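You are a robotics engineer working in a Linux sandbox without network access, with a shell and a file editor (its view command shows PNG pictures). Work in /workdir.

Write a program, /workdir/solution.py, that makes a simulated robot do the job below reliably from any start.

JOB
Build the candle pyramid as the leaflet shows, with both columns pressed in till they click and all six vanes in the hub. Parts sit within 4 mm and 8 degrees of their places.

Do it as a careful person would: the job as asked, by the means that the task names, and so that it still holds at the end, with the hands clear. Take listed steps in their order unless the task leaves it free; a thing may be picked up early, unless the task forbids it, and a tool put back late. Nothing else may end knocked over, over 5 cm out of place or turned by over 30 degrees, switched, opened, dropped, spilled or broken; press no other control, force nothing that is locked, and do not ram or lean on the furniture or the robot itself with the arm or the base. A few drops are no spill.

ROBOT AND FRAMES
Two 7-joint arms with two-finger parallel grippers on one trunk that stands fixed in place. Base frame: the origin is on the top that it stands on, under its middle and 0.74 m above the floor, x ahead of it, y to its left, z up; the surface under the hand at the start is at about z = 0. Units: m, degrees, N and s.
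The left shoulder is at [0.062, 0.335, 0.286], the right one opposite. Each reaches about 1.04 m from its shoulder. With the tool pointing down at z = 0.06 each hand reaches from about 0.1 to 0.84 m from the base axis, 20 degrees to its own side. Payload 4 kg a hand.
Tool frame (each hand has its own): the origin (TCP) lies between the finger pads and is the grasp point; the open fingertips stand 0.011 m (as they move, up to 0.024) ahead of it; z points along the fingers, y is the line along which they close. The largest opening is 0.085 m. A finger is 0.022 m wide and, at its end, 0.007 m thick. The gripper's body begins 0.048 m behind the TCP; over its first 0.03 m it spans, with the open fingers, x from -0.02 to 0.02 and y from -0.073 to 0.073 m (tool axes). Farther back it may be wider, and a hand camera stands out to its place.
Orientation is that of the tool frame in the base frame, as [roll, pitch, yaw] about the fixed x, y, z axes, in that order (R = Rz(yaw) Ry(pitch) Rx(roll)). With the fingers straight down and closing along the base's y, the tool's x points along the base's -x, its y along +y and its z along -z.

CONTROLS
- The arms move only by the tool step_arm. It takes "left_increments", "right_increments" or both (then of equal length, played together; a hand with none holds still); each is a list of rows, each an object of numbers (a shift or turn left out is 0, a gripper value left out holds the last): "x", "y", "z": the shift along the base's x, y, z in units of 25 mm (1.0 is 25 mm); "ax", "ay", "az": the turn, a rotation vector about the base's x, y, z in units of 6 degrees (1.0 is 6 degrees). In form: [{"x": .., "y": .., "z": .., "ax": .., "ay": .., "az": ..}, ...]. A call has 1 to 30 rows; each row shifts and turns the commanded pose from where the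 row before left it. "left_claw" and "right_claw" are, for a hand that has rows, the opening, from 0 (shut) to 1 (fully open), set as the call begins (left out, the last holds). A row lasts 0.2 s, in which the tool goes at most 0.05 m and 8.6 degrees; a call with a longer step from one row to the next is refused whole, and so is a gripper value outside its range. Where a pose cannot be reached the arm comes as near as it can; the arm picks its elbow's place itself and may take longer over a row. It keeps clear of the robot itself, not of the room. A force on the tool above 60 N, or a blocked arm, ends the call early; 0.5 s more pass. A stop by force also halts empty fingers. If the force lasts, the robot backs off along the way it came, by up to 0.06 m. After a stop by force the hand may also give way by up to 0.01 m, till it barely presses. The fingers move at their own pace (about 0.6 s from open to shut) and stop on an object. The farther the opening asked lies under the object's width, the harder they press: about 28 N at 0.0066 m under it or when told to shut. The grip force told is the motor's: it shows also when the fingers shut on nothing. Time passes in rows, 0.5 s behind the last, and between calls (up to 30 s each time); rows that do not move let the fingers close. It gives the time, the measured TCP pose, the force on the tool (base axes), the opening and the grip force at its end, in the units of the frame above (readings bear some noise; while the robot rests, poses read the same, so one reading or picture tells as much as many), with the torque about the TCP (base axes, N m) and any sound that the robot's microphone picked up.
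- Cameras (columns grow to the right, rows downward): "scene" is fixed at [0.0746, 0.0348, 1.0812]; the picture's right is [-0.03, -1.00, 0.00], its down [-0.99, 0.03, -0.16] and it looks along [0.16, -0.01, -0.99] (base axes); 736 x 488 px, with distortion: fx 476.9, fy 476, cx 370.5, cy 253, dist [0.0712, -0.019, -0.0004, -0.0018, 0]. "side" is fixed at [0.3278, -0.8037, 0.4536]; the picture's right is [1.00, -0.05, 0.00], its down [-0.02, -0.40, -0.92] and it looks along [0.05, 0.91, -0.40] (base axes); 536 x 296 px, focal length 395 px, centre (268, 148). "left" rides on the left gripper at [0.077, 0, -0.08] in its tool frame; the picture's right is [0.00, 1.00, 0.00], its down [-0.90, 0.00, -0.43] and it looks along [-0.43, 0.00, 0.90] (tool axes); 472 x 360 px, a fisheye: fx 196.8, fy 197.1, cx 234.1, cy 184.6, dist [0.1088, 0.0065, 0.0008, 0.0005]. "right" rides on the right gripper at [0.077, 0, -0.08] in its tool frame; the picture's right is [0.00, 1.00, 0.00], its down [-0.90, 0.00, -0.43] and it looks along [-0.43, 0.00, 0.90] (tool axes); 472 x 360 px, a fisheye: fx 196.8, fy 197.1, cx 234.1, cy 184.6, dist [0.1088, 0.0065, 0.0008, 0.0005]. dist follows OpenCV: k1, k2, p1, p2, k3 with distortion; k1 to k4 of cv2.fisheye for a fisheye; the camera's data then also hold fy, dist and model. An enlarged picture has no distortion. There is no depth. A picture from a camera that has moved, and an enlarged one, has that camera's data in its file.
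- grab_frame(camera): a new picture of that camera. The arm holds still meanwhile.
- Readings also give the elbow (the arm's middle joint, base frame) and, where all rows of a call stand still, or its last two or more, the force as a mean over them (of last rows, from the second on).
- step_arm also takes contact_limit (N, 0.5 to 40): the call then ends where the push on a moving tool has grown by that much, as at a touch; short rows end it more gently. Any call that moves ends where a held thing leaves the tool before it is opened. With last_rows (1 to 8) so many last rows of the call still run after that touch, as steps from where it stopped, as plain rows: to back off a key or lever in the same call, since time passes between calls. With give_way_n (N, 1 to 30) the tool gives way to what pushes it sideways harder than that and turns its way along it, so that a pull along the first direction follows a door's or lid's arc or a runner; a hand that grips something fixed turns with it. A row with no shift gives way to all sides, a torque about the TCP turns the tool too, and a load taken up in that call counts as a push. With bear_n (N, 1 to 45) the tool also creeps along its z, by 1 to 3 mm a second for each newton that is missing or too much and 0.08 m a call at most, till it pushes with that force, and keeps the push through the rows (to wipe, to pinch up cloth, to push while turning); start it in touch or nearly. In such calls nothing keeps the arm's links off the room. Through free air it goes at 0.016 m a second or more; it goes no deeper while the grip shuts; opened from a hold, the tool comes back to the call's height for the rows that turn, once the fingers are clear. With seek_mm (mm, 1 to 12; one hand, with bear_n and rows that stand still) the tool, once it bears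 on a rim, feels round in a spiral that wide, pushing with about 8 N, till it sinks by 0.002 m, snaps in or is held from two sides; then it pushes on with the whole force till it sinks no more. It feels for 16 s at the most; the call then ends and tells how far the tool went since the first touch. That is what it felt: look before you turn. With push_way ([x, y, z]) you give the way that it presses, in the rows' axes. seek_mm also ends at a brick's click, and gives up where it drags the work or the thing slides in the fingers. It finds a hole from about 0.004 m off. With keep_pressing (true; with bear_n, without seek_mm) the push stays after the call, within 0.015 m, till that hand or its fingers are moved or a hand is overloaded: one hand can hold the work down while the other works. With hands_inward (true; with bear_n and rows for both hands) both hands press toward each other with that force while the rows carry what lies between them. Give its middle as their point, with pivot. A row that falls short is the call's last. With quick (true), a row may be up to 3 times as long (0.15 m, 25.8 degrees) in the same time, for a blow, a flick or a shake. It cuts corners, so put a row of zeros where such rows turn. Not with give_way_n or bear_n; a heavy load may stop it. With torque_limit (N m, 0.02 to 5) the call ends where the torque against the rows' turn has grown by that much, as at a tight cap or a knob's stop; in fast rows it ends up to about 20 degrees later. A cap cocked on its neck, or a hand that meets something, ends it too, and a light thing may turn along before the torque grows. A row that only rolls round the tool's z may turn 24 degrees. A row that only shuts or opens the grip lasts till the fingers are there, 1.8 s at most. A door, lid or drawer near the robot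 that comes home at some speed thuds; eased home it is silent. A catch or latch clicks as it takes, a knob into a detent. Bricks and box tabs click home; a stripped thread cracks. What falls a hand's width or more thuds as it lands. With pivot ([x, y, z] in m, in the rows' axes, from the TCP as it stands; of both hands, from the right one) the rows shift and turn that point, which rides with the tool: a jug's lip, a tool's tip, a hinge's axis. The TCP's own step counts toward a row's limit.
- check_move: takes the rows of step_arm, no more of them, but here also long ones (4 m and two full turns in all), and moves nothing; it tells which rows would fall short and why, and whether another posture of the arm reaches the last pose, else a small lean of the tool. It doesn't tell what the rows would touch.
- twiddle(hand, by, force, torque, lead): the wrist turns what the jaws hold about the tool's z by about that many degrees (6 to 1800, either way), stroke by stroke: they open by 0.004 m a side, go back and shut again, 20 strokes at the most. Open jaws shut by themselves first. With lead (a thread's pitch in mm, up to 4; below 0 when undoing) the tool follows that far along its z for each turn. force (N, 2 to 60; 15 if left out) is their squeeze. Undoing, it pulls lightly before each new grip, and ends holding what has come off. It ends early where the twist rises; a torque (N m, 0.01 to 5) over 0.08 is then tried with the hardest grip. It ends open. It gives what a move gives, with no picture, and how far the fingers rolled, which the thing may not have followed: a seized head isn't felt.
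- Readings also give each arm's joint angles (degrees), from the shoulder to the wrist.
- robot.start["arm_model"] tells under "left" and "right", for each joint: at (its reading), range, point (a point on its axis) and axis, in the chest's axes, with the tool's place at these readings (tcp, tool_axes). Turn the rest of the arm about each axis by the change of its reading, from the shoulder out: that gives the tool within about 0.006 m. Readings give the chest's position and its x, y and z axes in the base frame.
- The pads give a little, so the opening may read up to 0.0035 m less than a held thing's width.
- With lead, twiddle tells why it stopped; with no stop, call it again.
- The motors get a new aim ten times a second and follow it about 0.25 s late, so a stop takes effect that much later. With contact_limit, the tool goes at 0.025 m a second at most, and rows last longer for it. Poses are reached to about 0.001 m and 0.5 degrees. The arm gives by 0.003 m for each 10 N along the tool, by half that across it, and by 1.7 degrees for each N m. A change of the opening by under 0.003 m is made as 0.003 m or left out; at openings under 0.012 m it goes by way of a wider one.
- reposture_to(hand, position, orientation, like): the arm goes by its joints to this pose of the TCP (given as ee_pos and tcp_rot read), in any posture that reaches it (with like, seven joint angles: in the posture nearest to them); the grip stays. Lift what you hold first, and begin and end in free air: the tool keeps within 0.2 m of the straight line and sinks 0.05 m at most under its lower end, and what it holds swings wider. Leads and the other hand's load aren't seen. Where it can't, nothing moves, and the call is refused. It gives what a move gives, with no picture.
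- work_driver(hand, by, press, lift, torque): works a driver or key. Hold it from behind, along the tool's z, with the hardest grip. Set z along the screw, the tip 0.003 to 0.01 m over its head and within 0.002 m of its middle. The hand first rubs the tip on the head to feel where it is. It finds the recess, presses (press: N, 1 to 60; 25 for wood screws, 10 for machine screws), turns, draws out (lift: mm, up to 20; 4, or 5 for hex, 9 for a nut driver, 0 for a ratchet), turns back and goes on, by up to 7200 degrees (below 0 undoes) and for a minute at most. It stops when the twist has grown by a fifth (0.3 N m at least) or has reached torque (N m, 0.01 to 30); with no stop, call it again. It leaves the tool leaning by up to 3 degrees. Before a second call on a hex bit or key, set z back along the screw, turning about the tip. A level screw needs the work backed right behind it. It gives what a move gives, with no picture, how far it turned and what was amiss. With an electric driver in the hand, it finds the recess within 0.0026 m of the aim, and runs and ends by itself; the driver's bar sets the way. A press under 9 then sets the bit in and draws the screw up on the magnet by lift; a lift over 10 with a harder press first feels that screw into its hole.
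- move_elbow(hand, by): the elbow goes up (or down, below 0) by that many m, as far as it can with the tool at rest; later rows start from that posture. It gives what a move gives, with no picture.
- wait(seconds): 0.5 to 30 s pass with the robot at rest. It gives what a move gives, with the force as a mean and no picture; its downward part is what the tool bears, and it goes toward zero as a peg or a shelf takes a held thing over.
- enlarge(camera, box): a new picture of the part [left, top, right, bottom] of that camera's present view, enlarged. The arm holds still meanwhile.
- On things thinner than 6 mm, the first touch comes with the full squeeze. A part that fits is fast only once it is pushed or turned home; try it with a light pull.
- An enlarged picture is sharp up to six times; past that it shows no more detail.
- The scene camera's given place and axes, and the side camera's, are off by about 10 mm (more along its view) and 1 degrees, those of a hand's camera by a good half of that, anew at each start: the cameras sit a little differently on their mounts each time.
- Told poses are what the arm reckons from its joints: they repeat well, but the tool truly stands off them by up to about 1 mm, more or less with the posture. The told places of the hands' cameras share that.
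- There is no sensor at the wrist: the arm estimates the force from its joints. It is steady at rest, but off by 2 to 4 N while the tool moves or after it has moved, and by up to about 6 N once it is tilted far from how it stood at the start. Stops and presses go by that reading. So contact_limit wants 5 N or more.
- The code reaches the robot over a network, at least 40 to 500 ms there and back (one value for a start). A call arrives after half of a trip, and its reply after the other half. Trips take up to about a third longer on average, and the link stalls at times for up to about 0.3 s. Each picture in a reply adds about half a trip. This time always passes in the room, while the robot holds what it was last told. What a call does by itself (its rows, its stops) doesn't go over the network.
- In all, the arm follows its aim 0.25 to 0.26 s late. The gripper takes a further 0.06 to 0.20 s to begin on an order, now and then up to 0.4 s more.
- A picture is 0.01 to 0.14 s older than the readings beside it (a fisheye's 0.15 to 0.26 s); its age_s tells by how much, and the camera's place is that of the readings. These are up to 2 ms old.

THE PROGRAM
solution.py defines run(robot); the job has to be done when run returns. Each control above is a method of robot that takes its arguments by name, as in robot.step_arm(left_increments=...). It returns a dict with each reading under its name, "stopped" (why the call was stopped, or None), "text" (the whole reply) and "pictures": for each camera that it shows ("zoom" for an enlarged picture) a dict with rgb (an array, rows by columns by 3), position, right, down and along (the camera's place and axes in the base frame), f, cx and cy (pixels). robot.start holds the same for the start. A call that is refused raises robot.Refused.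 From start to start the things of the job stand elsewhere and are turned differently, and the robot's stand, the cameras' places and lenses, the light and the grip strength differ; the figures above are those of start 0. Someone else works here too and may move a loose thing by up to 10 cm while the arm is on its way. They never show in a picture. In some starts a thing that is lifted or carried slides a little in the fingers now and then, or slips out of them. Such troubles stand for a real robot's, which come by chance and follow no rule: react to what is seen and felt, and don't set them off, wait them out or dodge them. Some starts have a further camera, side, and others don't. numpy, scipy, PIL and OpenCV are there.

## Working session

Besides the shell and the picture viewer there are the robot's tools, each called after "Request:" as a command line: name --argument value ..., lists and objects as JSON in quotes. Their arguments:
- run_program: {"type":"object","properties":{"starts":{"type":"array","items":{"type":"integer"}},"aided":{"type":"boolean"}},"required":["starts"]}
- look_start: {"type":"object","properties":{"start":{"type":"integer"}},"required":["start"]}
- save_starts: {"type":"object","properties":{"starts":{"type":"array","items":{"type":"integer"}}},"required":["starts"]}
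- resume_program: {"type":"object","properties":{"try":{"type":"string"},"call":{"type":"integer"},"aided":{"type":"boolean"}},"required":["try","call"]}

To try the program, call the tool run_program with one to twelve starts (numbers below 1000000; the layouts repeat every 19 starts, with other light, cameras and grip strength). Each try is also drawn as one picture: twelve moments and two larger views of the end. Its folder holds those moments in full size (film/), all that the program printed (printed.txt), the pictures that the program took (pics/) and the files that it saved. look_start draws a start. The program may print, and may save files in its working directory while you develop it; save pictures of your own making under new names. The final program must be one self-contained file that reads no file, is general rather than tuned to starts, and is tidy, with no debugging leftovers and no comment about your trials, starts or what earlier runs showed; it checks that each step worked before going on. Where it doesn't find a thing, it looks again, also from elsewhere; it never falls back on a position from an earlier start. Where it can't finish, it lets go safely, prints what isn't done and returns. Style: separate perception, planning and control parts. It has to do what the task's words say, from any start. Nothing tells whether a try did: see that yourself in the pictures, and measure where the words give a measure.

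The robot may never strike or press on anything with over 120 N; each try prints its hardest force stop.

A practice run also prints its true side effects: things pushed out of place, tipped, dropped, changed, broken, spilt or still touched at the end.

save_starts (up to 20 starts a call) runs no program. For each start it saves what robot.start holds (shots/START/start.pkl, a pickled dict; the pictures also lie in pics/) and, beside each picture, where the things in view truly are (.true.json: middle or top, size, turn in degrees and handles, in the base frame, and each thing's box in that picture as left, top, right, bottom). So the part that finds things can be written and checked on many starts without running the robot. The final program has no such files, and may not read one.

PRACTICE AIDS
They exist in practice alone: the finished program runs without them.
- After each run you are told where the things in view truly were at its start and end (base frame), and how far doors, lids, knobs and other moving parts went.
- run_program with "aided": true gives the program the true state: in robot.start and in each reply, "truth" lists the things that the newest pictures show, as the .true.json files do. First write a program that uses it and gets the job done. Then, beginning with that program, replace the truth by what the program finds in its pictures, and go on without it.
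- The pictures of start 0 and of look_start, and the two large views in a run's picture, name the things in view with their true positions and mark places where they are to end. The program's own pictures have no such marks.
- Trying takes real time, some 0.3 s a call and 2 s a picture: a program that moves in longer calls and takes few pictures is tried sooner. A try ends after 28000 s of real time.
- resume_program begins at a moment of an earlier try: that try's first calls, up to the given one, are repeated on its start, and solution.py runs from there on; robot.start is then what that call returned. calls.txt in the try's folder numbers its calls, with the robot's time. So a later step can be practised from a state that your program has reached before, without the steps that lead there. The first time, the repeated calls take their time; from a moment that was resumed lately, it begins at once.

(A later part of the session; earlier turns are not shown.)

```bash
cd /workdir; sed -n 1,175p src/f_find.py; cat src/e_room.py
```

```text
# ======================================================================================================================
# Perception 3: finding the parts by their colours, and checking them by their edges
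# ======================================================================================================================

COLOURS = ("mat", "wood", "brown", "red", "green", "white")
LEAFLET_REACH = 0.24


def ramp(value, low, high):
    return np.clip((value - low) / (high - low), 0, 1)


def colour_shares(rgb, mat):
    """How much some colours look like each of COLOURS, from 0 to 1."""
    clipped = ramp(rgb.max(-1), 236, 250)
    red, green, blue = np.moveaxis(rgb * (np.array([0.85, 1, 0.82]) / mat).astype(np.float32), -1, 0)
    top = np.maximum(np.maximum(red, green), blue) + 0.03
    warm, yellow = (red - green) / top, (green - blue) / top
    scarlet = ramp(warm, 0.14, 0.26) * ramp(yellow - 0.3 * warm, 0.06, 0.0)
    timber = ramp(warm, -0.03, 0.04) * ramp(warm + yellow, 0.12, 0.24) * (1 - scarlet)
    pale = ramp(yellow - warm + 0.3 * (top - 1.2), -0.04, 0.08)
    fir = ramp(warm, -0.22, -0.32)
    return np.stack([ramp(warm, -0.03, -0.08) * (1 - fir) * ramp(yellow, 0.02, 0.08) * (1 - clipped),
                     np.maximum(timber * pale, clipped * (1 - scarlet) * ramp(warm, 0.2, 0.12)),
                     timber * (1 - pale), scarlet, fir,
                     np.maximum(ramp(warm, -0.09, -0.04), clipped) * ramp(yellow + np.maximum(warm, 0), 0.26, 0.16)
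                     * ramp(top, 0.25, 0.45)], -1)


class Volume:
    """The colours that some pictures show, on average, through each cell of a box over the mat."""

    CELL, LEVEL = 2.5 * MM, 5 * MM

    def __init__(self, pictures, mats, low, high, top=0.155):
        self.pictures, self.heights = pictures, np.arange(0, top, self.LEVEL)
        self.low = np.floor(low[:2] / (2 * self.CELL)) * 2 * self.CELL
        self.count = np.ceil((high[:2] - self.low) / self.CELL).astype(int)
        images = []
        for picture in pictures:
            shares = colour_shares(picture.smooth / np.float32(Picture.GRAIN), mats[picture.hand])
            clear = ~picture.covered()[..., None]
            images.append((np.dstack([shares, clear]) * clear * 255).astype(np.uint8))
        self.colours = np.zeros((len(self.heights), *self.count, len(COLOURS)), np.uint8)
        self.free, self.seen = (np.zeros(self.colours.shape[:3], bool) for _ in range(2))
        for level, height in enumerate(self.heights):
            total = np.zeros((*self.count, len(COLOURS) + 1), np.uint16)
            for picture, image in zip(pictures, images):
                flat = self._flatten(picture, image, height)
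                total += flat
                self.free[level] |= flat[..., 0] > 200
            self.seen[level] = total[..., -1] > 200
            self.colours[level] = total[..., :-1] * np.float32(255) / np.maximum(total[..., -1:], 300)

    def _homography(self, picture, height):
        """The matrix that takes the cells at some height to their pixels in a picture."""
        cells = np.array([[0, self.CELL, self.low[0]], [self.CELL, 0, self.low[1]], [0, 0, height], [0, 0, 1]])
        lens = np.array([[picture.focal, 0, picture.centre[0]], [0, picture.focal, picture.centre[1]], [0, 0, 1]])
        return lens @ through(picture.chain)[:3] @ cells

    def _flatten(self, picture, image, height):
        """An image of a picture, laid on the cells of one level."""
        return cv2.warpPerspective(image, self._homography(picture, height), self.count[::-1].tolist(),
                                   flags=cv2.INTER_LINEAR | cv2.WARP_INVERSE_MAP)

    def places(self, cells, height=0.0):
        return np.column_stack([self.low + cells * self.CELL, np.broadcast_to(height, len(cells))])

    def mat(self):
        """Points of the bare mat."""
        return self.places(np.argwhere(ndimage.binary_opening(self.colours[0, ..., 0] > 150, iterations=2)))

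    def share(self, cells, points, colours):
        """For each cell, how much some points round it show their colours."""
        steps = np.round(points / [self.CELL, self.CELL, self.LEVEL]).astype(int)
        x, y = (np.clip(cells[:, k, None] + steps[:, k], 0, self.count[k] - 1) for k in (0, 1))
        return self.colours[np.clip(steps[:, 2], 0, len(self.heights) - 1), x, y, colours] / np.float32(255)

    def propose(self, kind, most):
        """The poses in which the colours best match a kind of part, as (match, pose)."""
        found = []
        for roll, pitch in RESTS[kind]:
            period = 360 if pitch % 180 else OUTLINE_PERIODS.get(kind, 1)
            for level in (0.0,) if kind in ("base", "holder", "rack") else (0.0, 0.009, 0.018):
                found += self._match(SHAPES[kind], resting(kind, roll, pitch, level), period, most, 1 - 3 * level)
        return sorted(found, key=lambda entry: -entry[0])

    def _match(self, shape, rest, period, most, worth):
        inner, outer, colours, weights = template(shape, rest)
        key = np.flatnonzero(colours == np.bincount(colours).argmax())
        anchor = key[(norm(inner[key, :2]) - 0.01 * inner[key, 2]).argmin()]
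        level = min(round(inner[anchor, 2] / self.LEVEL), len(self.heights) - 1)
        stride = 1 if shape.radius < 0.03 else 2 if shape.radius < 0.11 else 3
        marks = np.argwhere(self.colours[level, ::stride, ::stride, colours[anchor]] > 90) * stride
        best, yaws = np.zeros(self.count, np.float32), np.zeros(self.count, np.float32)
        for yaw in np.arange(0, period, 15 if shape.radius < 0.03 else 7.5):
            inside, outside = inner @ turn(Z, yaw).T, outer @ turn(Z, yaw).T
            cells = np.clip(marks - np.round(inside[anchor, :2] / self.CELL).astype(int), 0, self.count - 1)
            cells = cells[self.share(cells, inside[::6], colours[::6]).mean(1) > 0.25]
            score = (self.share(cells, inside, colours) - 0.9 * self.share(cells, outside, colours)) @ weights
            better = score > best[tuple(cells.T)]
            best[tuple(cells[better].T)], yaws[tuple(cells[better].T)] = score[better], yaw
        peaks = np.argwhere((best > 0.2) & (best == ndimage.maximum_filter(best, 9)))
        peaks = peaks[np.argsort(-best[tuple(peaks.T)])[:most]]
        return [(worth * best[tuple(cell)], pose(place, turn(Z, yaws[tuple(cell)])) @ rest)
                for cell, place in zip(peaks, self.places(peaks))]

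    def _distances(self, walls):
        places = self.places(np.argwhere(np.ones(self.count))).reshape(*self.count, 3)
        return [offset - places @ normal for normal, offset in walls]

    def _hull(self, heights, walls):
        """Points on the outside of what stands that high on the cells, within the walls."""
        full = ndimage.maximum_filter(heights, 2)[::2, ::2, None] > np.arange(0.1 * MM, 0.29, self.LEVEL)
        inside = np.min(self._distances(walls), 0)[::2, ::2, None] > 0.012
        cells = np.argwhere(full & ~ndimage.binary_erosion(full, border_value=1) & inside)
        return self.places(2 * cells[:, :2] - 0.5, (cells[:, 2] + 1) * self.LEVEL)

    def _ceilings(self, free):
        """For each cell, the height of its lowest free level."""
        return np.where(np.any(free, 0), np.argmax(free, 0) * self.LEVEL, 1.0)

    def clutter(self, known, walls):
        """Points on all that stands on the mat and is none of the known (shape, pose). Leaflets lean on the back wall."""
        taken = np.zeros(self.count, np.uint8)
        for shape, where in known:
            for solid in shape.solids:
                cells = (carry(where, solid.corners)[:, :2] - self.low) / self.CELL
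                cv2.fillConvexPoly(taken, cv2.convexHull(cells[:, ::-1].round().astype(np.int32)), 1)
        ground = ~self.free[0] & self.seen[0] & (ndimage.distance_transform_edt(1 - taken) * self.CELL > 0.008)
        ground = ndimage.binary_opening(ground, np.ones((3, 3)))
        sheet = ndimage.uniform_filter(self.colours[0, ..., COLOURS.index("white")] / 255 * ground, 25) > 0.3
        sheet = np.maximum.accumulate(sheet & (self._distances(walls)[0] < LEAFLET_REACH), 0)
        ground |= ndimage.binary_erosion(sheet, iterations=8)
        paper = ndimage.binary_dilation(sheet, iterations=8) & ground
        tallest = np.where(paper, np.minimum(2.1 * self.CELL * np.cumsum(paper, 0) + 0.012, 0.28), 0.13)
        heights = np.minimum(tallest, np.where(sheet, 1.0, self._ceilings(self.free))) * ground
        return self._hull(ndimage.grey_opening(heights, 3), walls)

    def _surfaces(self):
        """For each cell, the level at which all pictures show the same edges round it; -1 where there is none."""
        def mean(values):
            return cv2.blur(values, (9, 9))

        images = [np.dstack([cv2.GaussianBlur(p.smooth[..., 1] / np.float32(p.GRAIN), (0, 0), 1.2), ~p.covered()])
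                  for p in self.pictures]
        scores = []
        for height in self.heights:
            flats = [self._flatten(picture, image, height).T for picture, image in zip(self.pictures, images)]
            edges = [(grey - cv2.GaussianBlur(grey, (0, 0), 1.5)) * (mean(clear) > 0.99) for grey, clear in flats]
            scores.append(np.min([mean(a * b) / np.sqrt((mean(a * a) + 4) * (mean(b * b) + 4))
                                  for a, b in itertools.combinations(edges, 2)], 0).T)
        return np.where(np.max(scores, 0) > 0.6, np.argmax(scores, 0), -1)

    def trimmed(self, clutter, walls):
        """Some points of clutter, with what the pictures look through to a lower surface cut away; leaflets are spared."""
        surfaces, free = self._surfaces(), np.zeros_like(self.free)
        for picture in self.pictures:
            lower = np.zeros(picture.size[::-1], np.float32)
            for level, height in enumerate(self.heights):
                free[level] |= self._flatten(picture, lower, height) > 0.5
                lower += cv2.warpPerspective(np.float32(surfaces == level), self._homography(picture, height),
                                             picture.size.tolist())
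        ceilings = ndimage.grey_opening(self._ceilings(free & (self._distances(walls)[0] > LEAFLET_REACH)), 3)
        cells, heights = np.round((clutter[:, :2] - self.low) / self.CELL + 0.5).astype(int), np.zeros(self.count)
        within = ((cells >= 0) & (cells < self.count)).all(1)
        np.maximum.at(heights, tuple(cells[within].T), clutter[within, 2])
        return np.vstack([clutter[~within], self._hull(np.minimum(heights, ndimage.maximum_filter(ceilings, 2)), walls)])


def template(shape, rest):
    """Points just inside and just outside a part's outline from above, with their colours and weights."""
    eye = carry(inverse(rest), 0.6 * Z)


# ======================================================================================================================
# Perception 2: the room and what is known to stand in it
# ======================================================================================================================

def walls_round(points):
    """The back wall and the left wall as (normal, offset), from points of the mat: they stand where it ends."""
    flat = points - points.mean(0)
    yaw = min(np.arange(-20, 20.1, 0.25), key=lambda a: np.ptp(flat @ turn(Z, a)[:, 0]) + (flat @ turn(Z, a)[:, 1]).max())
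    return [(normal, (points @ normal).max()) for normal in turn(Z, yaw).T[:2]]


def mat_colour(images):
    """The mat's colour as one camera shows it in some images."""
    rgb = np.vstack([image[::4, ::4].reshape(-1, 3) for image in images]).astype(float)
    red, green, blue = rgb.T
    greenish = (green > red) & (green ** 2 > 1.15 * red * blue) & (green > 50)
    return np.median(rgb[greenish], 0) if greenish.any() else np.array([128.0, 150.0, 123.0])


def mat_points(data):
    """Points of the green mat that a picture shows, going by the camera's data as they are told."""
    rgb = cv2.GaussianBlur(data["rgb"], (0, 0), 1.2).astype(float) + 4
    rgb /= mat_colour([rgb])
    green = ndimage.binary_opening((rgb[..., 1] > 0.945 * rgb[..., 0]) & (rgb[..., 1] > 0.85 * rgb[..., 2]), iterations=3)
    labels, _ = ndimage.label(green)
    pixels = np.argwhere(green & (np.bincount(labels.ravel())[labels] > 600))[::3, ::-1].astype(float)
    if not len(pixels):
        return np.zeros((0, 3))
    matrix = np.array([[data["f"], 0, data["cx"]], [0, data.get("fy", data["f"]), data["cy"]], [0, 0, 1]])
    flat = cv2.undistortPoints(pixels[:, None], matrix, np.array(data.get("dist", np.zeros(5)), float))[:, 0]
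    rays = np.column_stack([flat, np.ones(len(flat))]) @ np.array([data["right"], data["down"], data["along"]])
    return data["position"] - rays * data["position"][2] / rays[:, 2:]


def find_walls(pictures):
    """The walls round the mat in some pictures; None if they show too little of it."""
    points = np.vstack([mat_points(data) for data in pictures])
    return walls_round(points) if len(points) > 2000 else None


LOST, LOOSE, HELD, FITTED = "lost", "loose", "held", "fitted"


@dataclass(eq=False)
class Thing:
    """Something of the kit, where it was last seen. A fitted part moves with its carrier.

    Misses count the close looks that didn't bear it out, unreached the tries that didn't get it into the fingers.
    """

    kind: str
    pose: np.ndarray = None
    score: float = 0.0
    state: str = LOST
    seat: "Seat" = None
    misses: int = 0
    unreached: int = 0

    @property
    def carrier(self):
        return self.seat and self.seat.carrier

    @property
    def lineage(self):
        """The thing and all that carries it, from the bottom up."""
        return [*self.carrier.lineage, self] if self.seat else [self]

    @property
    def shape(self):
        return SHAPES[self.kind]

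    @property
    def middle(self):
        return carry(self.pose, self.shape.middle)

    @property
    def corners(self):
        return carry(self.pose, self.shape.corners)


class Room:
    """The walls, the camera's mast, the things of the kit, and the clutter that is none of these."""

    WALL_MARGIN, CLUTTER_RADIUS = 0.01, 0.002

    def __init__(self, walls):
        self.walls, self.kit = walls, [Thing(kind) for kind, count in KIT.items() for _ in range(count)]
        x, y = (grid.ravel() for grid in np.meshgrid(np.arange(0, 0.75, 0.015), np.arange(0, 1.5, 0.015)))
        self.clutter = self.spot(x, y, np.clip(0.37 - x, 0.195, 0.28))

    def spot(self, from_back, from_left, height=0.0):
        """The place at some distances from the two walls."""
        (back, to_back), (left, to_left) = self.walls
        return sum(np.multiply.outer(length, way) for length, way in
                   ((to_back - from_back, back), (to_left - from_left, left), (height, Z)))

    @property
    def things(self):
        """All that is known to stand somewhere."""
        return [thing for thing in self.kit if thing.lineage[0].state == LOOSE]

    @property
    def lost(self):
        return [thing for thing in self.kit if thing.state == LOST]

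    def all(self, *kinds):
        return [thing for thing in self.kit if thing.kind in kinds]

    def move(self, thing, where):
        for rider in self.kit:
            if rider.carrier is thing:
                self.move(rider, where @ inverse(thing.pose) @ rider.pose)
        thing.pose = where

    def enter(self, found):
        """Takes a thing that was found for the nearest lost one of its kind."""
        lost = [thing for thing in self.lost if thing.kind == found.kind]
        thing = min(lost, key=lambda t: math.inf if t.pose is None else norm(t.middle - found.middle))
        if thing.kind == "base" and thing.pose is not None and thing.pose[:3, 0] @ found.pose[:3, 0] < 0:
            found.pose = found.pose @ spin(180)
        self.move(thing, found.pose)
        thing.state, thing.score = LOOSE, found.score
        self._sweep(thing)
        return thing

    def lose(self, thing):
        """Takes a thing for lost, and frees its seat and those on it."""
        if thing.seat:
            for rider in [rider for rider in self.kit if rider.carrier is thing]:
                self.lose(rider)
            thing.seat.part = None
        thing.state, thing.seat = LOST, None

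    def _sweep(self, thing):
        """Forgets the clutter that a thing had been taken for."""
        near = cKDTree(carry(thing.pose, thing.shape.skin)[:, :2]).query(self.clutter[:, :2], distance_upper_bound=0.012)[0]
        self.clutter = self.clutter[np.isinf(near) | (self.clutter[:, 2] > thing.corners[:, 2].max() + 0.03)]

    def blockers(self, *but):
        return [(thing.shape, thing.pose) for thing in self.things if thing not in but]

    def clouds(self, *but):
        return [(MAST.skin, 0.014), (self.clutter, self.CLUTTER_RADIUS),
                *((carry(thing.pose, thing.shape.skin), 0.0) for thing in self.things if thing not in but)]

    def limits(self):
        return [(normal, offset - self.WALL_MARGIN) for normal, offset in self.walls]
```

```bash
cd /workdir; cat src/k_scout.py
```

```text
# ======================================================================================================================
# Control 3: taking pictures to keep track of the things
# ======================================================================================================================

BOARDS = ("base", "holder", "rack")
OVERVIEWS = (("left", 0.25, 90), ("right", 0.85, -90), ("left", 0.35, 0), ("right", 0.78, 0), ("left", 0.5, 170),
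             ("right", 0.65, -170))
BASE_VIEWS = (("right", -110), ("right", -10), ("left", 110), ("left", 10))
ROUND_VIEWS = (("left", 115, 22), ("right", -115, 22), ("left", 55, 45), ("right", -55, 45))


class Scout:
    """Finds the things, and measures them from close by."""

    def __init__(self, rig, room, mover):
        self.rig, self.room, self.mover, self.mats = rig, room, mover, {}

    def _overview(self, turned_by):
        """Pictures of the whole work top from both hands."""
        pictures = []
        for hand, from_left, side in OVERVIEWS:
            if self.mover.aim(hand, self.room.spot(0.42, from_left), views_about(side + turned_by, 74, 0.46)):
                pictures += [self.rig.picture(hand, [x, y, x + 150, y + 125]) for x in (90, 228) for y in (0, 110)]
        if {picture.hand for picture in pictures} != set(HANDS):
            raise Setback("the cameras found no view of the work top")
        return pictures

    def _nearest_hand(self, place):
        return min(HANDS, key=lambda hand: abs(norm(self.rig.arms[hand].shoulder[:2] - place[:2]) - 0.35))

    def _views_of(self, place, radius, views, **doubt):
        """Pictures of what lies round a place, from some (hand, heading, elevation, distance)."""
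        pictures = []
        for hand, *view in views:
            if norm((self.rig.tool(other_hand(hand))[:3, 3] - place) * [1, 1, 0.5]) < 0.2:
                self.mover.park(other_hand(hand))
            if self.mover.aim(hand, place, views_about(*view)):
                pictures.append(self.rig.picture_of(hand, place[None], radius, **doubt))
        return pictures

    def _bounds(self):
        return self.room.spot(0.79, 1.25), self.room.spot(-0.03, -0.04)

    def first_survey(self, turned_by):
        """Finds the boards, calibrates the cameras on them, and then finds the parts, the walls and the clutter."""
        rig, room, pictures = self.rig, self.room, self._overview(turned_by)
        self.mats = {hand: mat_colour(p.smooth / p.GRAIN for p in pictures if p.hand == hand) for hand in HANDS}
        volume = Volume(pictures, self.mats, *self._bounds(), top=0.025)
        guesses = {kind: proposals[0][1] for kind in BOARDS if (proposals := volume.propose(kind, 3))}
        views = [(hand, side + turned_by, 55, 0.44) for hand, side in BASE_VIEWS]
        close = "base" in guesses and self._views_of(guesses["base"][:3, 3], 0.15, views)
        if not close:
            raise Setback("the base wasn't seen")
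        pictures += close
        for views_of_base in (close[-1:], close):
            boards = [examine(kind, guess, views_of_base if kind == "base" else pictures, self.mats, (), (14, 14, 0.2),
                              (0.1, 0.1, 5)) for kind, guess in guesses.items()]
            lenses, offsets, support = calibrate(pictures, boards)
            guesses = {board.kind: board.pose for board in boards}
        if support < 0.6:
            raise Setback("the cameras couldn't be calibrated")
        rig.lenses, rig.offsets = {hand: lens.value for hand, lens in lenses.items()}, offsets
        for board in boards:
            if board.score > 0.5:
                room.enter(board)
        volume = Volume(pictures, self.mats, *self._bounds())
        self._find_lost(volume, pictures)
        room.walls = walls_round(volume.mat())
        feet = [(MAST, np.eye(4)), *((PILLAR, pose(arm.shoulder * [1, 1, 0])) for arm in rig.arms.values())]
        room.clutter = volume.clutter(room.blockers() + feet, room.walls)
        self.size_up([thing for thing in room.things if thing.kind not in BOARDS])

    def _find_lost(self, volume, pictures):
        """Gives the lost things that some pictures show, entered in the room."""
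        room = self.room
        wanted = collections.Counter(thing.kind for thing in room.lost)
        return [room.enter(found) for found in find_parts(volume, pictures, self.mats, wanted, room.things, room.lost)]

    def _study_knob(self, knob, pictures):
        """Finds which way the hole of a knob that may have rolled points, from some pictures and more from all round."""
        views = [(self._nearest_hand(knob.middle), side, 40, 0.29) for side in (45, 135, -135, -45)]
        pictures = [picture for picture in pictures if picture.shows(picture.project(knob.middle), 30)][:4]
        pictures += self._views_of(knob.middle, 0.015, views, shift=0.8)
        self.room.move(knob, knob_pose(knob, pictures, self.room.blockers(knob)))

    def _update(self, pictures, low, high):
        """Checks the loose things in a box against some pictures, and looks there for the lost ones; gives the box."""
        room = self.room
        for thing in (t for t in room.things if t.state == LOOSE):
            if (low[:2] < thing.middle[:2]).all() and (thing.middle[:2] < high[:2]).all():
                seen = examine(thing.kind, thing.pose, pictures, self.mats, room.blockers(thing), (3, 3, 1), 2, spun=True)
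                if seen.score > 0.5:
                    room.move(thing, polish(seen, pictures, self.mats, room.blockers(thing)).pose)
                elif seen.score > 0:
                    room.lose(thing)
        volume = Volume(pictures, self.mats, low, high)
        for thing in self._find_lost(volume, pictures):
            if thing.kind == "knob":
                self._study_knob(thing, pictures)
        return volume

    def survey(self, turned_by=0.0):
        self._update(self._overview(turned_by), *self._bounds())

    def search(self, place, turned_by=0.0):
        """Looks for lost things round a place on the top, and at how high the clutter stands there."""
        room, place = self.room, place * [1, 1, 0]
        views = [(self._nearest_hand(place), side + turned_by, 66, 0.42) for side in (-120, 0, 120)]
        pictures = self._views_of(place, 0.17, views)
        if len(pictures) > 1:
            volume = self._update(pictures, place - 0.16, place + 0.16)
            if len(pictures) > 2:
                room.clutter = volume.trimmed(room.clutter, room.walls)

    def size_up(self, parts, turned_by=0.0):
        """Looks closely at the clutter that seems to tower over some parts; from afar it looks higher than it is."""
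        (back, to_back), places = self.room.walls[0], []
        for part in parts:
            tall = self.room.clutter[(self.room.clutter[:, 2] > 0.05) & (to_back - self.room.clutter @ back > LEAFLET_REACH)]
            near = tall[norm(tall[:, :2] - part.middle[:2]) < 0.075]
            if len(near) and all(norm(near.mean(0) - place) > 0.08 for place in places):
                places.append(near.mean(0))
                self.search(near.mean(0), turned_by)

    def confirm(self, hand, part):
        """Measures a part anew from a hand that hovers over it; whether it was there.

        A part that has been missed before, and then found there again, needn't show as well.
        """
        shape, picture = part.shape, self.rig.picture_of(hand, part.corners, 0.012, shift=(0.2, 0.2, 5))
        place = Unknown(part.pose @ pose(shape.middle), (2, 2, 0.7), (1.5, 1.5, 6))
        sighting = Sighting(picture, shape, [place, pose(-shape.middle)], self.room.blockers(part))
        part.score = fit([sighting], [place, picture.wobble], 0.01) * min(1.0, 0.5 + colour_support([sighting], self.mats))
        if part.score < max(0.4, (0.48 if part.kind in ("hub", "tree", "toadstool") else 0.65) - 0.13 * part.misses):
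            part.misses += 1
            return False
        self.room.move(part, place.value @ pose(-shape.middle))
        return True

    def watch(self, hand, part, stage, used=()):
        """Puts the free hand's camera where it sees how a part meets its seat; whether that could be done.

        It keeps away from the places of the eyes that have been used.
        """
        rig, watcher, mouths = self.rig, other_hand(hand), stage.mouths()
        shown = [(thing.shape, thing.pose) for thing in (part, *stage.guides)]
        scene = mouths, rig.camera(hand)[:3, 3], used, shown, self.room.blockers(part, *stage.guides) + rig.cover(watcher)[1:]
        views = watch_views(self.mover.within_reach(watcher), *scene)
        present = carry(inverse(rig.camera(watcher)), mouths.mean(0))
        if views and norm(present) < 0.36 and angle_between(present, turn(X, 16) @ Z) < 14:
            if watch_cost(rig.camera(watcher)[:3, 3], *scene) < 25 + min(view[3] for view in views):
                return True
        return self.mover.aim(watcher, mouths.mean(0), views)

    def measure(self, part, chain, stage, places, hands, reach, guesses):
        """Fits a part, placed by a chain, together with its seat to new pictures; the first hand is the one that works.

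        The guesses are further values to try for the chain's unknown.
        Gives the support of the part, of the seat's guides, and of these with all that carries them.
        """
        points = np.vstack([stage.mouths(), carry(part.pose, MOUTHS.get(part.kind, np.zeros((1, 3))) * MM)])
        pictures = [self.rig.picture_of(hand, points, 0.03, shift=shift, twist=twist)
                    for hand, shift, twist in zip(hands, (0.3, 0.8), (0.05, 0.15))]
        own = [Sighting(picture, part.shape, chain, self.room.blockers(part)) for picture in pictures]
        place, = (link for link in chain if isinstance(link, Unknown))
        fit_from([place.value, *guesses], own, place)
        supports = places.fit(self.room, stage.guides, pictures, reach, own, [place], part)
        return support_of(own), *supports

    def inspect(self, seats, turned_by=0.0):
        """Looks at the pyramid from all round, and books in some seats just the parts that are seen in them."""
        room, (base,) = self.room, self.room.all("base")
        pictures = self._views_of(carry(base.pose, 0.11 * Z), 0.135, [
            (hand, side + turned_by, elevation, 0.36) for hand, side, elevation in ROUND_VIEWS])
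        if len(pictures) < 2:
            raise Setback("the cameras found no views of the pyramid")
        if Places([base]).fit(room, [base], pictures, 0.008)[0] < SEEN:
            room.lose(base)
            raise Setback("the pyramid isn't where it was")
        for carrier in (thing for thing in room.all("turntable", "hub") if thing.state == FITTED):
            self._inspect_spin(carrier, pictures)
        for taken, seat in itertools.product((True, False), seats):
            if bool(seat.part) == taken and all(guide is base or guide.state == FITTED for guide in seat.stages[0].guides):
                self._inspect_seat(seat, pictures)

    def _inspect_spin(self, carrier, pictures):
        """Finds how a part that can spin is turned, by its own edges and those of the parts in its holes."""
        room = self.room
        riders = [thing for thing in room.things if thing.carrier is carrier and thing.kind != "hub"]
        room.move(carrier, carrier.pose @ spin(best_turn(carrier, riders, pictures, room.blockers(carrier, *riders))))
        places = Places([carrier])
        riding = [Sighting(picture, rider.shape, [*places.chain(carrier), inverse(carrier.pose) @ rider.pose],
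                           room.blockers(rider)) for rider in riders for picture in pictures]
        places.fit(room, [carrier], pictures, 0.002, riding)

    def _suspect(self, seat, kind):
        """The part of a kind that is the likeliest to be in a seat where none is booked; None if all are fitted."""
        def likelihood(part):
            return part.state == LOOSE and norm(part.pose[:3, 3] - seat.pose[:3, 3]) < 0.015, part.state == LOST, -part.score
        return max((part for part in self.room.all(kind) if part.state != FITTED), key=likelihood, default=None)

    def _inspect_seat(self, seat, pictures):
        room, booked = self.room, seat.part
        for part in [booked] if booked else filter(None, (self._suspect(seat, kind) for kind in seat.kinds)):
            place = Unknown(part.pose if booked else seat.nearest(seat.pose), 2, (3, 3, 4))
            sightings = [Sighting(picture, part.shape, [place], room.blockers(part)) for picture in pictures]
            score = fit(sightings, [place], 0.003) * min(1.0, 0.6 + colour_support(sightings, self.mats))
            height = seat.height_of(place.value, 1.8 if booked else 1.0)
            if sum(len(s.points) for s in sightings) < 40:
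                return
            if height is not None and score > (0.32 if booked else 0.5):
                room.move(part, place.value)
                seat.book(part)
                seat.pushes_due = int(height > max(seat.leeway, 2.2 * MM) or (part.kind == "column" and not booked))
                return
        if booked:
            room.lose(booked)
```

```bash
cd /workdir; cat src/h_grasp.py
```

```text
# ======================================================================================================================
# Planning 2: seats, grasps and views
# ======================================================================================================================

SPINS = {"vane": (0,), "bar": (0, 180)}
ANY_SPIN = range(0, 360, 15)
# Resting poses as (roll, pitch), in ranks: a part is fitted from the first rank, and turned over to it from the next.
RANKED_RESTS = {"column": [[(0, 90)]], "turntable": [[(0, 0), (0, 103)]], "tree": [[(0, 99)]],
                "toadstool": [[(0, 81)], [(0, 180)]], "candle": [[(0, 0), (0, 90)]], "bar": [[(0, 0)], [(90, 0)]],
                "knob": [[(0, 0)], [(0, 92)], [(0, 140)]], "hub": [[(0, 0), (0, 90)], [(0, 180)]],
                "vane": [[(-34, 9)], [(-86, -9)], [(164, 0)], [(134, 0)]]}
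# Further poses, as (roll, pitch, height), from which a part settles into a resting pose when it is let go.
SETTLING = {("tree", (0, 99)): [(0, 70)], ("toadstool", (0, 81)): [(0, 105)], ("bar", (0, 0)): [(48, 0), (-48, 0)],
            ("knob", (0, 0)): [(0, 14), (0, 26)], ("hub", (0, 0)): [(0, 20), (0, 40)],
            ("vane", (-34, 9)): [(-50, 3), (0, 9), (15, 0, 0.008)], ("vane", (-86, -9)): [(-103, -9), (-118, -9)],
            ("vane", (164, 0)): [(180, 0)], ("vane", (134, 0)): [(110, 0)]}


@dataclass(eq=False)
class Seat:
    """Where a part of one of some kinds belongs on its carrier, and how deep it goes in, in metres."""

    kinds: tuple
    carrier: Thing
    place: np.ndarray
    depth: float
    spins: tuple = ANY_SPIN
    part: Thing = None
    firm, pushes_due, toll = True, 0, 0.0

    @property
    def pose(self):
        return self.carrier.pose @ self.place

    @property
    def leeway(self):
        """How high a part may stand over the seat before it is pressed again."""
        return 0.003 if "knob" in self.kinds else 1.3 * MM

    @property
    def guides(self):
        """The things that tell where the seat is."""
        return [self.carrier]

    @property
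    def stages(self):
        """The seats that a part passes on its way in, this one last."""
        return [self]

    def mouths(self):
        """The points where the part and the carrier first meet."""
        return carry(self.pose, MOUTHS[self.kinds[0]] * MM)

    def goals(self):
        return [self.pose @ spin(angle) for angle in self.spins]

    def nearest(self, where):
        """The seated pose that a part comes to from some pose with the least turning."""
        if self.kinds[0] in SPINS:
            return max(self.goals(), key=lambda goal: goal[:3, 0] @ where[:3, 0])
        return pose(self.pose[:3, 3], turn_onto(where[:3, 2], self.pose[:3, 2]) @ where[:3, :3])

    def height_of(self, where, lenience=1.0):
        """How high a part stands over its seated pose; None if it isn't in the seat at all."""
        off = difference(self.nearest(where), where)
        in_line = norm(off[:2]) < lenience * 3 * MM and math.degrees(norm(off[3:])) < lenience * 7
        return off[2] if in_line and -3 * MM < off[2] < self.depth - 1.5 * MM else None

    def book(self, part):
        part.state, part.seat, self.part = FITTED, self, part


@dataclass(eq=False)
class BarSeat(Seat):
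    """The cross bar goes over the shaft first, and then over the pins of both columns."""

    columns: list = None
    turntable: Thing = None
    on_shaft: bool = False

    @property
    def pose(self):
        a, b = (carry(column.pose, COLUMN_HEAD * MM * Z) for column in self.columns)
        middle = carry(self.turntable.pose, SHAFT_TOP * MM * Z) - self.depth * Z if self.on_shaft else (a + b) / 2
        return pose(middle, turn(Z, heading(a - b)))

    @property
    def firm(self):
        return not self.on_shaft

    @property
    def guides(self):
        return [*self.columns, self.turntable][:2 + self.on_shaft]

    @property
    def stages(self):
        return [replace(self, depth=0.012, on_shaft=True), self]

    def mouths(self):
        return carry(self.pose, self.depth * Z + np.outer([0] if self.on_shaft else [-1, 1], COLUMN_REACH * MM * X))


class Spot(Seat):
    """A place on the mat where a part can be put down; the toll is how much more it costs to go on from there."""

    def __init__(self, kind, place, toll=0.0):
        super().__init__((kind,), None, place, 0.0, SPINS.get(kind, ANY_SPIN))
        self.toll = toll

    @property
    def pose(self):
        return self.place

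    @property
    def guides(self):
        return []

    def mouths(self):
        return carry(self.pose, SHAPES[self.kinds[0]].middle[None])


MOUTHS = {kind: np.array([[0, 0, height]]) for kind, height in (
    ("column", 0), ("turntable", BEARING_DEPTH), ("tree", FIGURE_PEG), ("candle", CUP_DEPTH), ("knob", KNOB_DEPTH),
    ("hub", HUB_DEPTH), ("vane", 0))}


def leaflet_steps(room):
    """The seats of the pyramid, step by step as the leaflet numbers them."""
    (base,), (turntable,), (hub,), columns = (room.all(kind) for kind in ("base", "turntable", "hub", "column"))

    def seats(kinds, carriers, places, depth, **more):
        return [Seat(kinds, carrier, pose(np.array(place[:3]) * MM, turn(Z, sum(place[3:]))), depth * MM, **more)
                for carrier in carriers for place in places]

    return [seats(("column",), [base], [(side * COLUMN_REACH, 0, BASE_TOP) for side in (1, -1)], COLUMN_PEG),
            seats(("turntable",), [base], [(0, 0, BEARING_TOP - BEARING_DEPTH)], BEARING_DEPTH, spins=range(30, 360, 60)),
            seats(("tree", "toadstool"), [turntable], ring(DISC_REACH, 3, z=DISC_TOP - FIGURE_PEG), FIGURE_PEG),
            seats(("candle",), [base], [(*at, CUP_TOP - CUP_DEPTH) for at in CUPS], CUP_DEPTH),
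            [BarSeat(("bar",), base, None, (COLUMN_TOP - COLUMN_HEAD) * MM, SPINS["bar"], None, columns, turntable)],
            seats(("knob",), columns, [(0, 0, COLUMN_TOP - KNOB_DEPTH)], KNOB_DEPTH),
            seats(("hub",), [turntable], [(0, 0, SHAFT_TOP - HUB_DEPTH)], HUB_DEPTH),
            seats(("vane",), [hub], [(*at, 60 * k) for k, at in enumerate(ring(HUB_REACH, 6, z=HUB_TOP))], VANE_PEG,
                  spins=SPINS["vane"])]


@dataclass(eq=False)
class Grasp:
    """The tool's pose in a part's frame, with the part's width there."""

    tool: np.ndarray
    width: float
    cost: float

    @property
    def release(self):
        return max(self.width + 0.007, 0.015)


def grasps(point, width, bites, tilts, side=0.0, roll=0.0, corner=0.0, cost=0.0):
    """Grasps whose fingertips pass a point by some bites, at some tilts; the first of each is liked best.

    Lengths are in mm. Well tilted fingers take the point that far toward their lower corner.
    """
    return [Grasp(pose(np.array(point) * MM, turn(X, roll) @ hand_turn(side, tilt))
                  @ pose([-corner * MM * np.sign(tilt) * (abs(tilt) > 20), 0, bite * MM - fingertip(width * MM)]),
                  width * MM, cost + 0.8 * abs(tilt - tilts[0]) + 6 * (bites[0] - bite) ** 0.7)
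            for bite in bites for tilt in tilts]


def vane_grasps(bites, tilts, roll=0.0):
    """Grasps on a vane's stem, with the camera on the peg's side or, less liked, on the blade's.

    Fingers that lean over the blade shy away toward the peg, so that they don't close on the blade.
    """
    along, width, shy = (19, 9.4, 0) if roll % 180 else (11.5, 7.9, 16)
    return [replace(grasp, tool=shifted(grasp.tool, shy * MM * min(0.0, grasp.tool[0, 2] + 0.17) * X))
            for side, cost in ((180, 0), (0, 30))
            for grasp in grasps((along, 0, 4.7), width, bites, tilts, side, roll, cost=cost)]


def askew(choice, shifts=(0.005, -0.005)):
    """Some grasps and, less liked, the same with the hand turned a little about its fingers or shifted across them."""
    changes = [(np.eye(4), 0), (spin(25), 50), (spin(-25), 50), *((pose(shift * X), 45) for shift in shifts)]
    return [replace(grasp, tool=grasp.tool @ change, cost=grasp.cost + cost) for grasp in choice for change, cost in changes]


def grasps_along(stations, bites, tilts):
    """Grasps on the axis of a round part at some (height, width, cost)."""
    return [grasp for height, width, cost in stations for grasp in grasps((0, 0, height), width, bites, tilts, cost=cost)]


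def grasps_by_ends(length, bites):
    return [grasp for roll in (90, -90) for grasp in grasps((0, 0, length / 2), length, bites, (0,), roll=roll, cost=60)]


PIN_GRASP, = grasps((0, 0, COLUMN_HEAD), 6, (-1.5,), (0,))
SHAFT_GRASP, = grasps((0, 0, 165), 6, (5,), (0,))
GRASPS = {
    "column": [PIN_GRASP] + grasps((0, 0, 113), 18, (3, 0), (45, 20, -20, 0), cost=150),
    "turntable": [SHAFT_GRASP] + grasps((0, 0, 165), 6, (5,), (20, -20), cost=16)
    + grasps((0, 0, 96), 14, (4, 0), (45, 60), cost=60),
    "tree": grasps((0, 0, 17), 21.2, (5, 3), (25, 35, 45), corner=3)
    + grasps((0, 0, 17), 21.2, (3, 1.5), (45, 55, 65), cost=25),
    "toadstool": grasps((0, 0, 27.5), 21.2, (7, 5), (25, 35, 45))
    + grasps((0, 0, 27.5), 21.2, (7, 5), (35, 45, 55, 65), corner=-4, cost=20),
    "candle": grasps((0, 0, 40), 14, (6, 0), (0, 15, -15, 30, 45)),
    "bar": grasps((0, 0, 5), 24, (3.2,), (0,)) + grasps((0, 0, 5), 24, (1.5,), (12, -12), cost=30),
    "knob": grasps((0, 0, 7.6), 18.8, (5, 3.5), (0, 12, -12, 30, -30, 45, -45), corner=4.5),
    "hub": grasps((0, 0, 11), 55.6, (6, 2), (0, 15, -15, 30, -30, 45)),
    "vane": vane_grasps((3, 2, 1), (0, 10, -10))}
THUMBS = {kind: grasps((0, 0, height), 0, (0,), (0,))[0] for kind, height in (
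    ("column", COLUMN_TOP), ("turntable", SHAFT_TOP), ("candle", 60.3), ("knob", 17), ("hub", HUB_TOP), ("vane", 9.4))}
LOOKOUTS = {"bar": (0, 35, 0), "hub": (-30, 0, 0)}
SHOVES, PEEP = np.arange(0.01, 0.046, 0.005), 0.05
ACROSS = (90, 70, 110, 50, 130)
SHIFTING_GRASPS = {
    "column": askew(grasps_along(((64, 12.8, 0), (96, 18, 10), (31, 18, 10), (119, 18, 30), (8, 18, 30), (139, 6, 80)),
                                 (4,), ACROSS)),
    "turntable": askew(grasps_along(((100, 14, 20), (62, 6, 20), (140, 6, 60)), (4,), (*ACROSS, 30))),
    "tree": askew(grasps_along([(17, 21.2, 0)], (5, 2), (*ACROSS, 0, 15, 150)))
    + askew(grasps_along(((34, 17, 30), (4, 14.8, 40), (44, 12.8, 50), (-5, 6, 80)), (4, 2.5), (100, 80, 120)), ()),
    "toadstool": askew(grasps_along([(27.5, 21.2, 0)], (6, 4), (*ACROSS, 0, 15, 150, 180, 210)) + grasps_by_ends(35, (3,)))
    + askew(grasps_along(((12, 14.8, 30), (2, 14.8, 40)), (4, 2.5), (80, 100, 60)), ()),
    "candle": askew(grasps_along(((30, 14, 0), (48, 14, 0), (12, 14, 0)), (3,), ACROSS) + grasps_by_ends(60.3, (4,))),
    "bar": [grasp for roll, width in ((0, 24), (90, 10), (-90, 10)) for x in (0, -35, 35, -62, 62)
            for grasp in grasps((x, 0, 5), width, (3.2, 0), (0, 20, -20), roll=roll, cost=abs(x))],
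    "knob": askew(grasps((0, 0, 7.6), 18.8, (3.5, 2), (90, 65, 110, 130, 155, 180, 205, 220, 235, 0, 30), corner=3)),
    "hub": askew(grasps((0, 0, 11), 55.6, (6, 0), (90, 65, 112, 135, 155, 180, 205, 225)) + grasps_by_ends(HUB_TOP, (-12,))),
    "vane": [grasp for roll in (0, 90, -90, 180) for grasp in vane_grasps((3.5, 1.5), (0, 25, -25, 45, -45), roll)]
    + [grasp for side in (90, -90) for tilt in range(-90, 91, 15)
       for grasp in grasps((0, 0, -4 - 0.1 * abs(tilt)), 7.8, (3,), (tilt,), side, 180, cost=20)]}


@dataclass(eq=False)
class Plan:
    """How a part is taken: by which hand, with which tool pose in the part's frame, and with which opening."""

    part: Thing
    hand: str
    grasp: Grasp
    tool: np.ndarray
    grip: np.ndarray
    opening: float
    cost: float
    seat: Seat = None


def backed(tool, distance):
    return tool @ pose(-distance * Z)


def pick_path(part, tool):
    """Tool poses from where the fingers are clear of a part to where they grasp it."""
    clear = 0.05 - carry(inverse(tool), part.corners)[:, 2].min()
    return [backed(tool, distance) for distance in (max(clear, 0.045), 0.02, 0.007, 0)]


def span(part, tool, width):
    """How wide apart the fingers have to pass a part to reach a tool pose in its frame."""
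    seen = carry(inverse(tool), part.shape.skin)
    passed = seen[(np.abs(seen[:, :2]) < [0.011, width / 2 + 0.012]).all(1) & (seen[:, 2] < fingertip(width))]
    return 2 * np.abs(passed[:, 1]).max(initial=width / 2)


def twist_path(part, tool, angle):
    """The poses of a tool, given in a part's frame, that turns the part about its axis by an angle."""
    return [part.pose @ spin(a) @ tool for a in np.linspace(0, angle, 1 + math.ceil(abs(angle) / 30))]


def shoving_poses(skin, way):
    """The poses of a shut hand just behind a part's skin, from which it can push it one way, and their costs."""
    axes, shut = np.array([way, np.cross(Z, way), Z]), gripper_shape(0.0).skin
    part = skin @ axes.T
    leanings = [(0, 0), *itertools.product(range(0, 360, 90), (20, 35))]
    for side, (toward, tilt) in itertools.product(range(0, 360, 45), leanings):
        rot = hand_turn(heading(way) + toward, tilt) @ turn(Z, side)
        hand = shut @ (axes @ rot).T
        tip = hand[hand[:, 2].argmin()] * Z + fingertip(0.0) * (axes @ rot[:, 2]) * [1, 1, 0]
        for share, cost in ((0.5, 0), (0.25, 60), (0.75, 60)):
            place = np.array([0, part[:, 1].min() + share * np.ptp(part[:, 1]), max(0.0, part[:, 2].min()) + 2.5 * MM]) - tip
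            low = (hand + place)[hand[:, 2] + place[2] < part[:, 2].max() + 3 * MM]
            ahead = part[np.abs(part[:, 1] - low[:, 1].mean()) < np.ptp(low[:, 1]) / 2 + 3 * MM]
            place[0] += ahead[:, 0].min() - low[:, 0].max() - 3 * MM
            yield pose(place @ axes, rot), cost + tilt + 15 * bool(side % 90)


def seat_path(seat, goal, grip):
    """Tool poses from well above a seat to where the held part sits in it."""
    entry = seat.stages[0].pose[2, 3] + seat.stages[0].depth - seat.pose[2, 3]
    return [shifted(goal @ inverse(grip), height * Z) for height in (entry + 0.07, entry + 0.03, entry, 0.007, 0)]


def lookout(kind, tool):
    """A tool pose shifted so that the held part doesn't hide what is under it from its own hand's camera."""
    return shifted(tool, tool[:3, :3] @ LOOKOUTS.get(kind, (0, 0, 0)) * [MM, MM, 0])


class Planner:
    """Chooses how to take parts and how to turn them at their seats.

    Spaces are given for each hand. Failures count the vain tries for each part, (part, hand) and (part, hand, grasp).
    OPENINGS are (how much wider than a part the fingers come, how far off its middle, cost).
    """

    OPENINGS = ((0.014, 0, 0), (0.008, 0, 12), (0.008, 0.0025, 40), (0.008, -0.0025, 40))

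    def __init__(self, spaces, failures):
        self.spaces, self.failures, self.known = spaces, failures, {}

    def _distrust(self, part, hand, grasp):
        return 25 * self.failures[part, hand] + 30 * self.failures[part, hand, grasp]

    def closeness(self, path, opening):
        """A cost that grows as the hand comes near things on a path, without end where it would touch."""
        cost = 0.0
        for tool, worth in zip(path[::-1], (0.5, 1, 1, 1, 1)):
            gap = self.spaces["left"].hand_gap(tool, opening)
            if gap < 0.9 * MM:
                return math.inf
            cost += worth * (0.06 / gap + 800 * max(0.0, 0.012 - gap))
        return cost

    def ranked(self, hand, options):
        """Yields some (cost, stops, result) as (cost, result), by rising cost when the arm's posture is counted too."""
        ways = cheapest_first(((cost, rest) for cost, *rest in options), lambda way: self.spaces[hand].posture(way[0])[1])
        return ((cost, result) for cost, (_, result) in ways)

    def cheapest(self, hand, options):
        return next(self.ranked(hand, options), (math.inf, None))

    def picks(self, part, grasp, twist=0.0):
        """The ways to make a grasp, as (cost, stops, (tool, grip, opening)). A lying vane rights itself in the fingers."""
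        level = heading(part.pose[2, :3]) if lean(part.pose) > 20 else 0.0
        roll = wrap(math.degrees(math.atan2(*part.pose[2, 1:3]) - math.atan2(*-grasp.tool[1:3, 2])))
        by_stem = part.kind == "vane" and abs(grasp.tool[0, 1]) < 0.5
        slants = {-np.clip(roll, -most, most) for most in (0, 7, 14, 22, 32)} if by_stem else (0,)
        options = []
        for angle, slant in itertools.product(SPINS.get(part.kind, np.array(ANY_SPIN) + level), slants):
            pads = pose(carry(grasp.tool, (fingertip(grasp.width) - 0.003) * Z))
            tool = spin(angle) @ pads @ pose(rot=turn(X, slant)) @ inverse(pads) @ grasp.tool
            world = part.pose @ tool
            tilt, slope = 180 - lean(world), math.degrees(math.asin(abs(world[2, 1])))
            if tilt < 72 and (slope < 16 or part.kind in SPINS or lean(part.pose) < 45):
                width, count = span(part, tool, grasp.width), len(options)
                for room, aside, cost in self.OPENINGS:
                    if not aside or len(options) == count:
                        moved = tool @ pose(aside * Y)
                        path = pick_path(part, part.pose @ moved)
                        cost += self.closeness(path, width + room) + 0.3 * slope + max(0, tilt - 45)
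                        cost += 1.5 * abs(slant) + 4 * max(0, abs(slant) - 22)
                        if cost < math.inf:
                            result = moved, inverse(spin(angle) @ grasp.tool), width + room
                            options.append((cost, [path[0], *twist_path(part, moved, twist)], result))
        return options

    def landings(self, seats, grip, opening):
        """The ways to bring a held part to some seats, as (cost, stops, (seat, goal))."""
        paths = [(seat_path(seat, goal, grip), seat, goal) for seat in seats for goal in seat.goals()
                 for _, slope, down in [goal[2, :3] @ grip[:3, :3].T] if down < -0.3 and abs(slope) < 0.72]
        options = [(self.closeness(path, opening) + abs(path[0][2, 1]) * 40 + seat.toll, [path[0], path[-1]], (seat, goal))
                   for path, seat, goal in paths]
        return [option for option in options if option[0] < math.inf]

    def _landing(self, seats, grasp, hand):
        """The cheapest landing for a grasp, as (cost, (seat, goal))."""
        key = tuple(seats), grasp
            options = self.landings(seats, inverse(grasp.tool), grasp.release)
            self.known[key] = {each: self.cheapest(each, options) for each in HANDS}
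        return self.known[key][hand]

    def transfer(self, part, seats, choice=None):
        """The best plan to take a part straight to one of some seats, with some choice of grasps; None if there is none."""
        best = None
        for grasp in sorted(choice or GRASPS[part.kind], key=lambda g: g.cost):
            settled = best and not self.failures[part, best.hand]
            if settled and grasp.cost > best.grasp.cost + min(40.0, best.cost - 80):
                break
            picks = self.picks(part, grasp)
            for hand in HANDS if picks else ():
                taking, pick = self.cheapest(hand, picks)
                landing, place = self._landing(seats, grasp, hand) if pick else (math.inf, None)
                cost = grasp.cost + taking + landing + self._distrust(part, hand, grasp)
                if cost < (best.cost if best else math.inf):
                    best = Plan(part, hand, grasp, *pick, cost, place[0])
        return best

    def touch(self, part, grasp, twist=0.0):
        """The best plan to make a grasp on a part that stays where it is, and to twist it; None if there is none."""
        picks = self.picks(part, grasp, twist)
        plans = [Plan(part, hand, grasp, *pick, cost + self._distrust(part, hand, grasp))
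                 for hand in HANDS for cost, pick in [self.cheapest(hand, picks)] if pick]
        return min(plans, key=lambda plan: plan.cost, default=None)

    def room_at(self, places):
        """How far some places on the mat are from everything; walls and the top's near edge count as nearer than they are."""
        space = self.spaces["left"]
        things = cKDTree(space.points[space.points[:, 2] < 0.25, :2]).query(places[:, :2])[0]
        return np.min([things, places[:, 0], *(offset - places @ normal - 0.06 for normal, offset in space.walls)], 0)

    def _tightness(self, part):
        """A cost for how hard it is to get the fingers round a part where it lies."""
        choice = sorted(GRASPS[part.kind] + SHIFTING_GRASPS[part.kind], key=lambda grasp: grasp.cost)
        costs = (grasp.cost + min(cost for cost, *_ in picks) for grasp in choice if (picks := self.picks(part, grasp)))
        return min(itertools.islice(costs, 4), default=500.0) - 1500 * min(0.1, self.room_at(part.middle[None])[0])

    def shove(self, part):
        """The best plan to push a part with shut fingers to a spot where it can be taken better; None if there is none.

        The fingers open to PEEP for a look at the part first. It may graze things on its way. Failures vary the choice.
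        """
        space, skin, options = self.spaces["left"], carry(part.pose, part.shape.skin), []
        chance = np.random.default_rng(self.failures[part])
        body = thinned(skin[skin[:, 2] > skin[:, 2].min() + 3 * MM], 0.003)
        for way in ring(1, 24):
            across = body @ np.cross(Z, way)
            core = body[np.minimum(across - across.min(), across.max() - across) > min(5 * MM, np.ptp(across) / 4)]
            steps = list(itertools.takewhile(lambda length: space.ball_gap(core + length * way, 0.0) > 1.5 * MM, SHOVES))
            if len(steps) > 3:
                spot = shifted(part.pose, steps[-1] * way)
                tightness = self._tightness(Thing(part.kind, spot)) + chance.uniform(0, 10 * self.failures[part])
                for tool, awkwardness in shoving_poses(skin, way):
                    path, end = pick_path(part, tool), shifted(tool, steps[-1] * way)
                    if space.free([tool, *line(tool, end)], 0.0, None, MM) and space.hand_gap(path[0], PEEP) > 3 * MM:
                        options.append((tightness + awkwardness + self.closeness(path, 0.0), [path[0], tool, end],
                                        (inverse(part.pose) @ tool, spot)))
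        plans = [Plan(part, hand, Grasp(best[0], 0.0, 0.0), best[0], inverse(best[0]), PEEP,
                      cost + 25 * self.failures[part, hand], Spot(part.kind, best[1]))
                 for hand in HANDS for cost, best in [self.cheapest(hand, options)] if best]
        return min(plans, key=lambda plan: plan.cost, default=None)

    def sites(self):
        """Poses on the mat, turned every way, at the places in easy reach that are farthest from everything."""
        places = np.array(list(itertools.product(np.arange(0.16, 0.55, 0.02), np.arange(-0.5, 0.51, 0.02), [MM])))
        ease = np.minimum(self.room_at(places), 0.11) - 0.03 * np.abs(places[:, 1]) - 0.08 * np.abs(places[:, 0] - 0.36)
        chosen = []
        for place in places[np.argsort(-ease)]:
            if len(chosen) < 4 and all(norm(place - other) > 0.13 for other in chosen):
                chosen.append(place)
        return [pose(place, turn(Z, yaw)) for place in chosen for yaw in range(0, 360, 45)]

    @staticmethod
    def spots(kind, rest, site, toll=0.0):
        """The spots from which a part comes to some rest at a site."""
        return [Spot(kind, site @ resting(kind, *way), toll) for way in [rest, *SETTLING.get((kind, rest), ())]]

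    def plan(self, part, seats, moves):
        """A plan for the first of so many moves that bring a part to one of some seats; None if there is none.

        The moves before the last put it down at a clear site, each time in a rest of a better rank.
        """
        kind = part.kind
        if moves == 1:
            return self.transfer(part, seats)
        for rest in sum(RANKED_RESTS[kind][moves - 2:moves - 1], []):
            if (kind, rest) not in self.known:
                sites = self.sites[::1 if kind in SPINS or rest[1] % 180 else 8]
                plans = ((self.plan(Thing(kind, site @ resting(kind, *rest)), seats, moves - 1), site) for site in sites)
                best = sorted(((plan.cost, site) for plan, site in plans if plan), key=lambda entry: entry[0])[:12]
                self.known[kind, rest] = [spot for cost, site in best
                                          for spot in self.spots(kind, rest, site, cost - best[0][0])]
            if plan := self.transfer(part, self.known[kind, rest], GRASPS[kind] + SHIFTING_GRASPS[kind]):
                return plan
        return None


def view_pose(target, side, elevation, distance):
    """The tool pose whose camera looks at a target from a heading and an elevation, past the fingers."""
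    rot = hand_turn(side, 64.5 + 16 - elevation)
    return pose(eye_at(target, side, elevation, distance) - rot @ MOUNT[:3, 3], rot)


def eye_at(target, side, elevation, distance):
    return target + turn(Z, side) @ turn(Y, -elevation) @ X * distance


def views_about(side, elevation, distance, sides=(0, 20, -20, 45, -45, 75, -75)):
    """A view and those near it, as (heading, elevation, distance, cost)."""
    return [(side + a, elevation + b, distance + c, 0.7 * abs(a) + 1.5 * abs(b) + 300 * abs(c))
            for a in sides for b in (0, -12, 12) for c in (0, -0.05, 0.05)]


def watch_cost(eye, mouths, first_eye, used, shown, blockers):
    """How poorly an eye adds to a first one and some used ones in seeing where some (shape, pose) meet at the mouths."""
    cost = 0.0
    for mouth in mouths:
        near = [entry for entry in shown if norm(carry(entry[1], entry[0].skin[::4]) - mouth).min() < 0.02]
        for shape, where in near:
            others = [*blockers, *(entry for entry in shown if entry[1] is not where)]
            cost += 240 * (1 - shape.visible(where, eye, others, mouth, 0.024)) ** 2 / len(near)
        across = abs(math.sin(math.radians(heading(eye - mouth) - heading(first_eye - mouth))))
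        cost += 30 * (1 - across) + 3 * max(0.0, 50 - angle_between(eye - mouth, first_eye - mouth))
        cost += sum(2.5 * max(0.0, 35 - angle_between(eye - mouth, other - mouth)) for other in used)
    return cost / len(mouths)


def watch_views(within_reach, mouths, *scene):
    """Views of a joint for the free hand, as (heading, elevation, distance, cost); the scene is as for watch_cost."""
    target, views = mouths.mean(0), []
    for side, elevation in itertools.product(range(0, 360, 20), (15, 27, 40, 55)):
        distances = [d for d in (0.23, 0.28, 0.34) if within_reach(view_pose(target, side, elevation, d))]
        if distances:
            cost = watch_cost(eye_at(target, side, elevation, distances[0]), mouths, *scene)
            views += [(side, elevation, d, cost + 0.5 * abs(elevation - 27) + 250 * (d - 0.23)) for d in distances]
    return views
```

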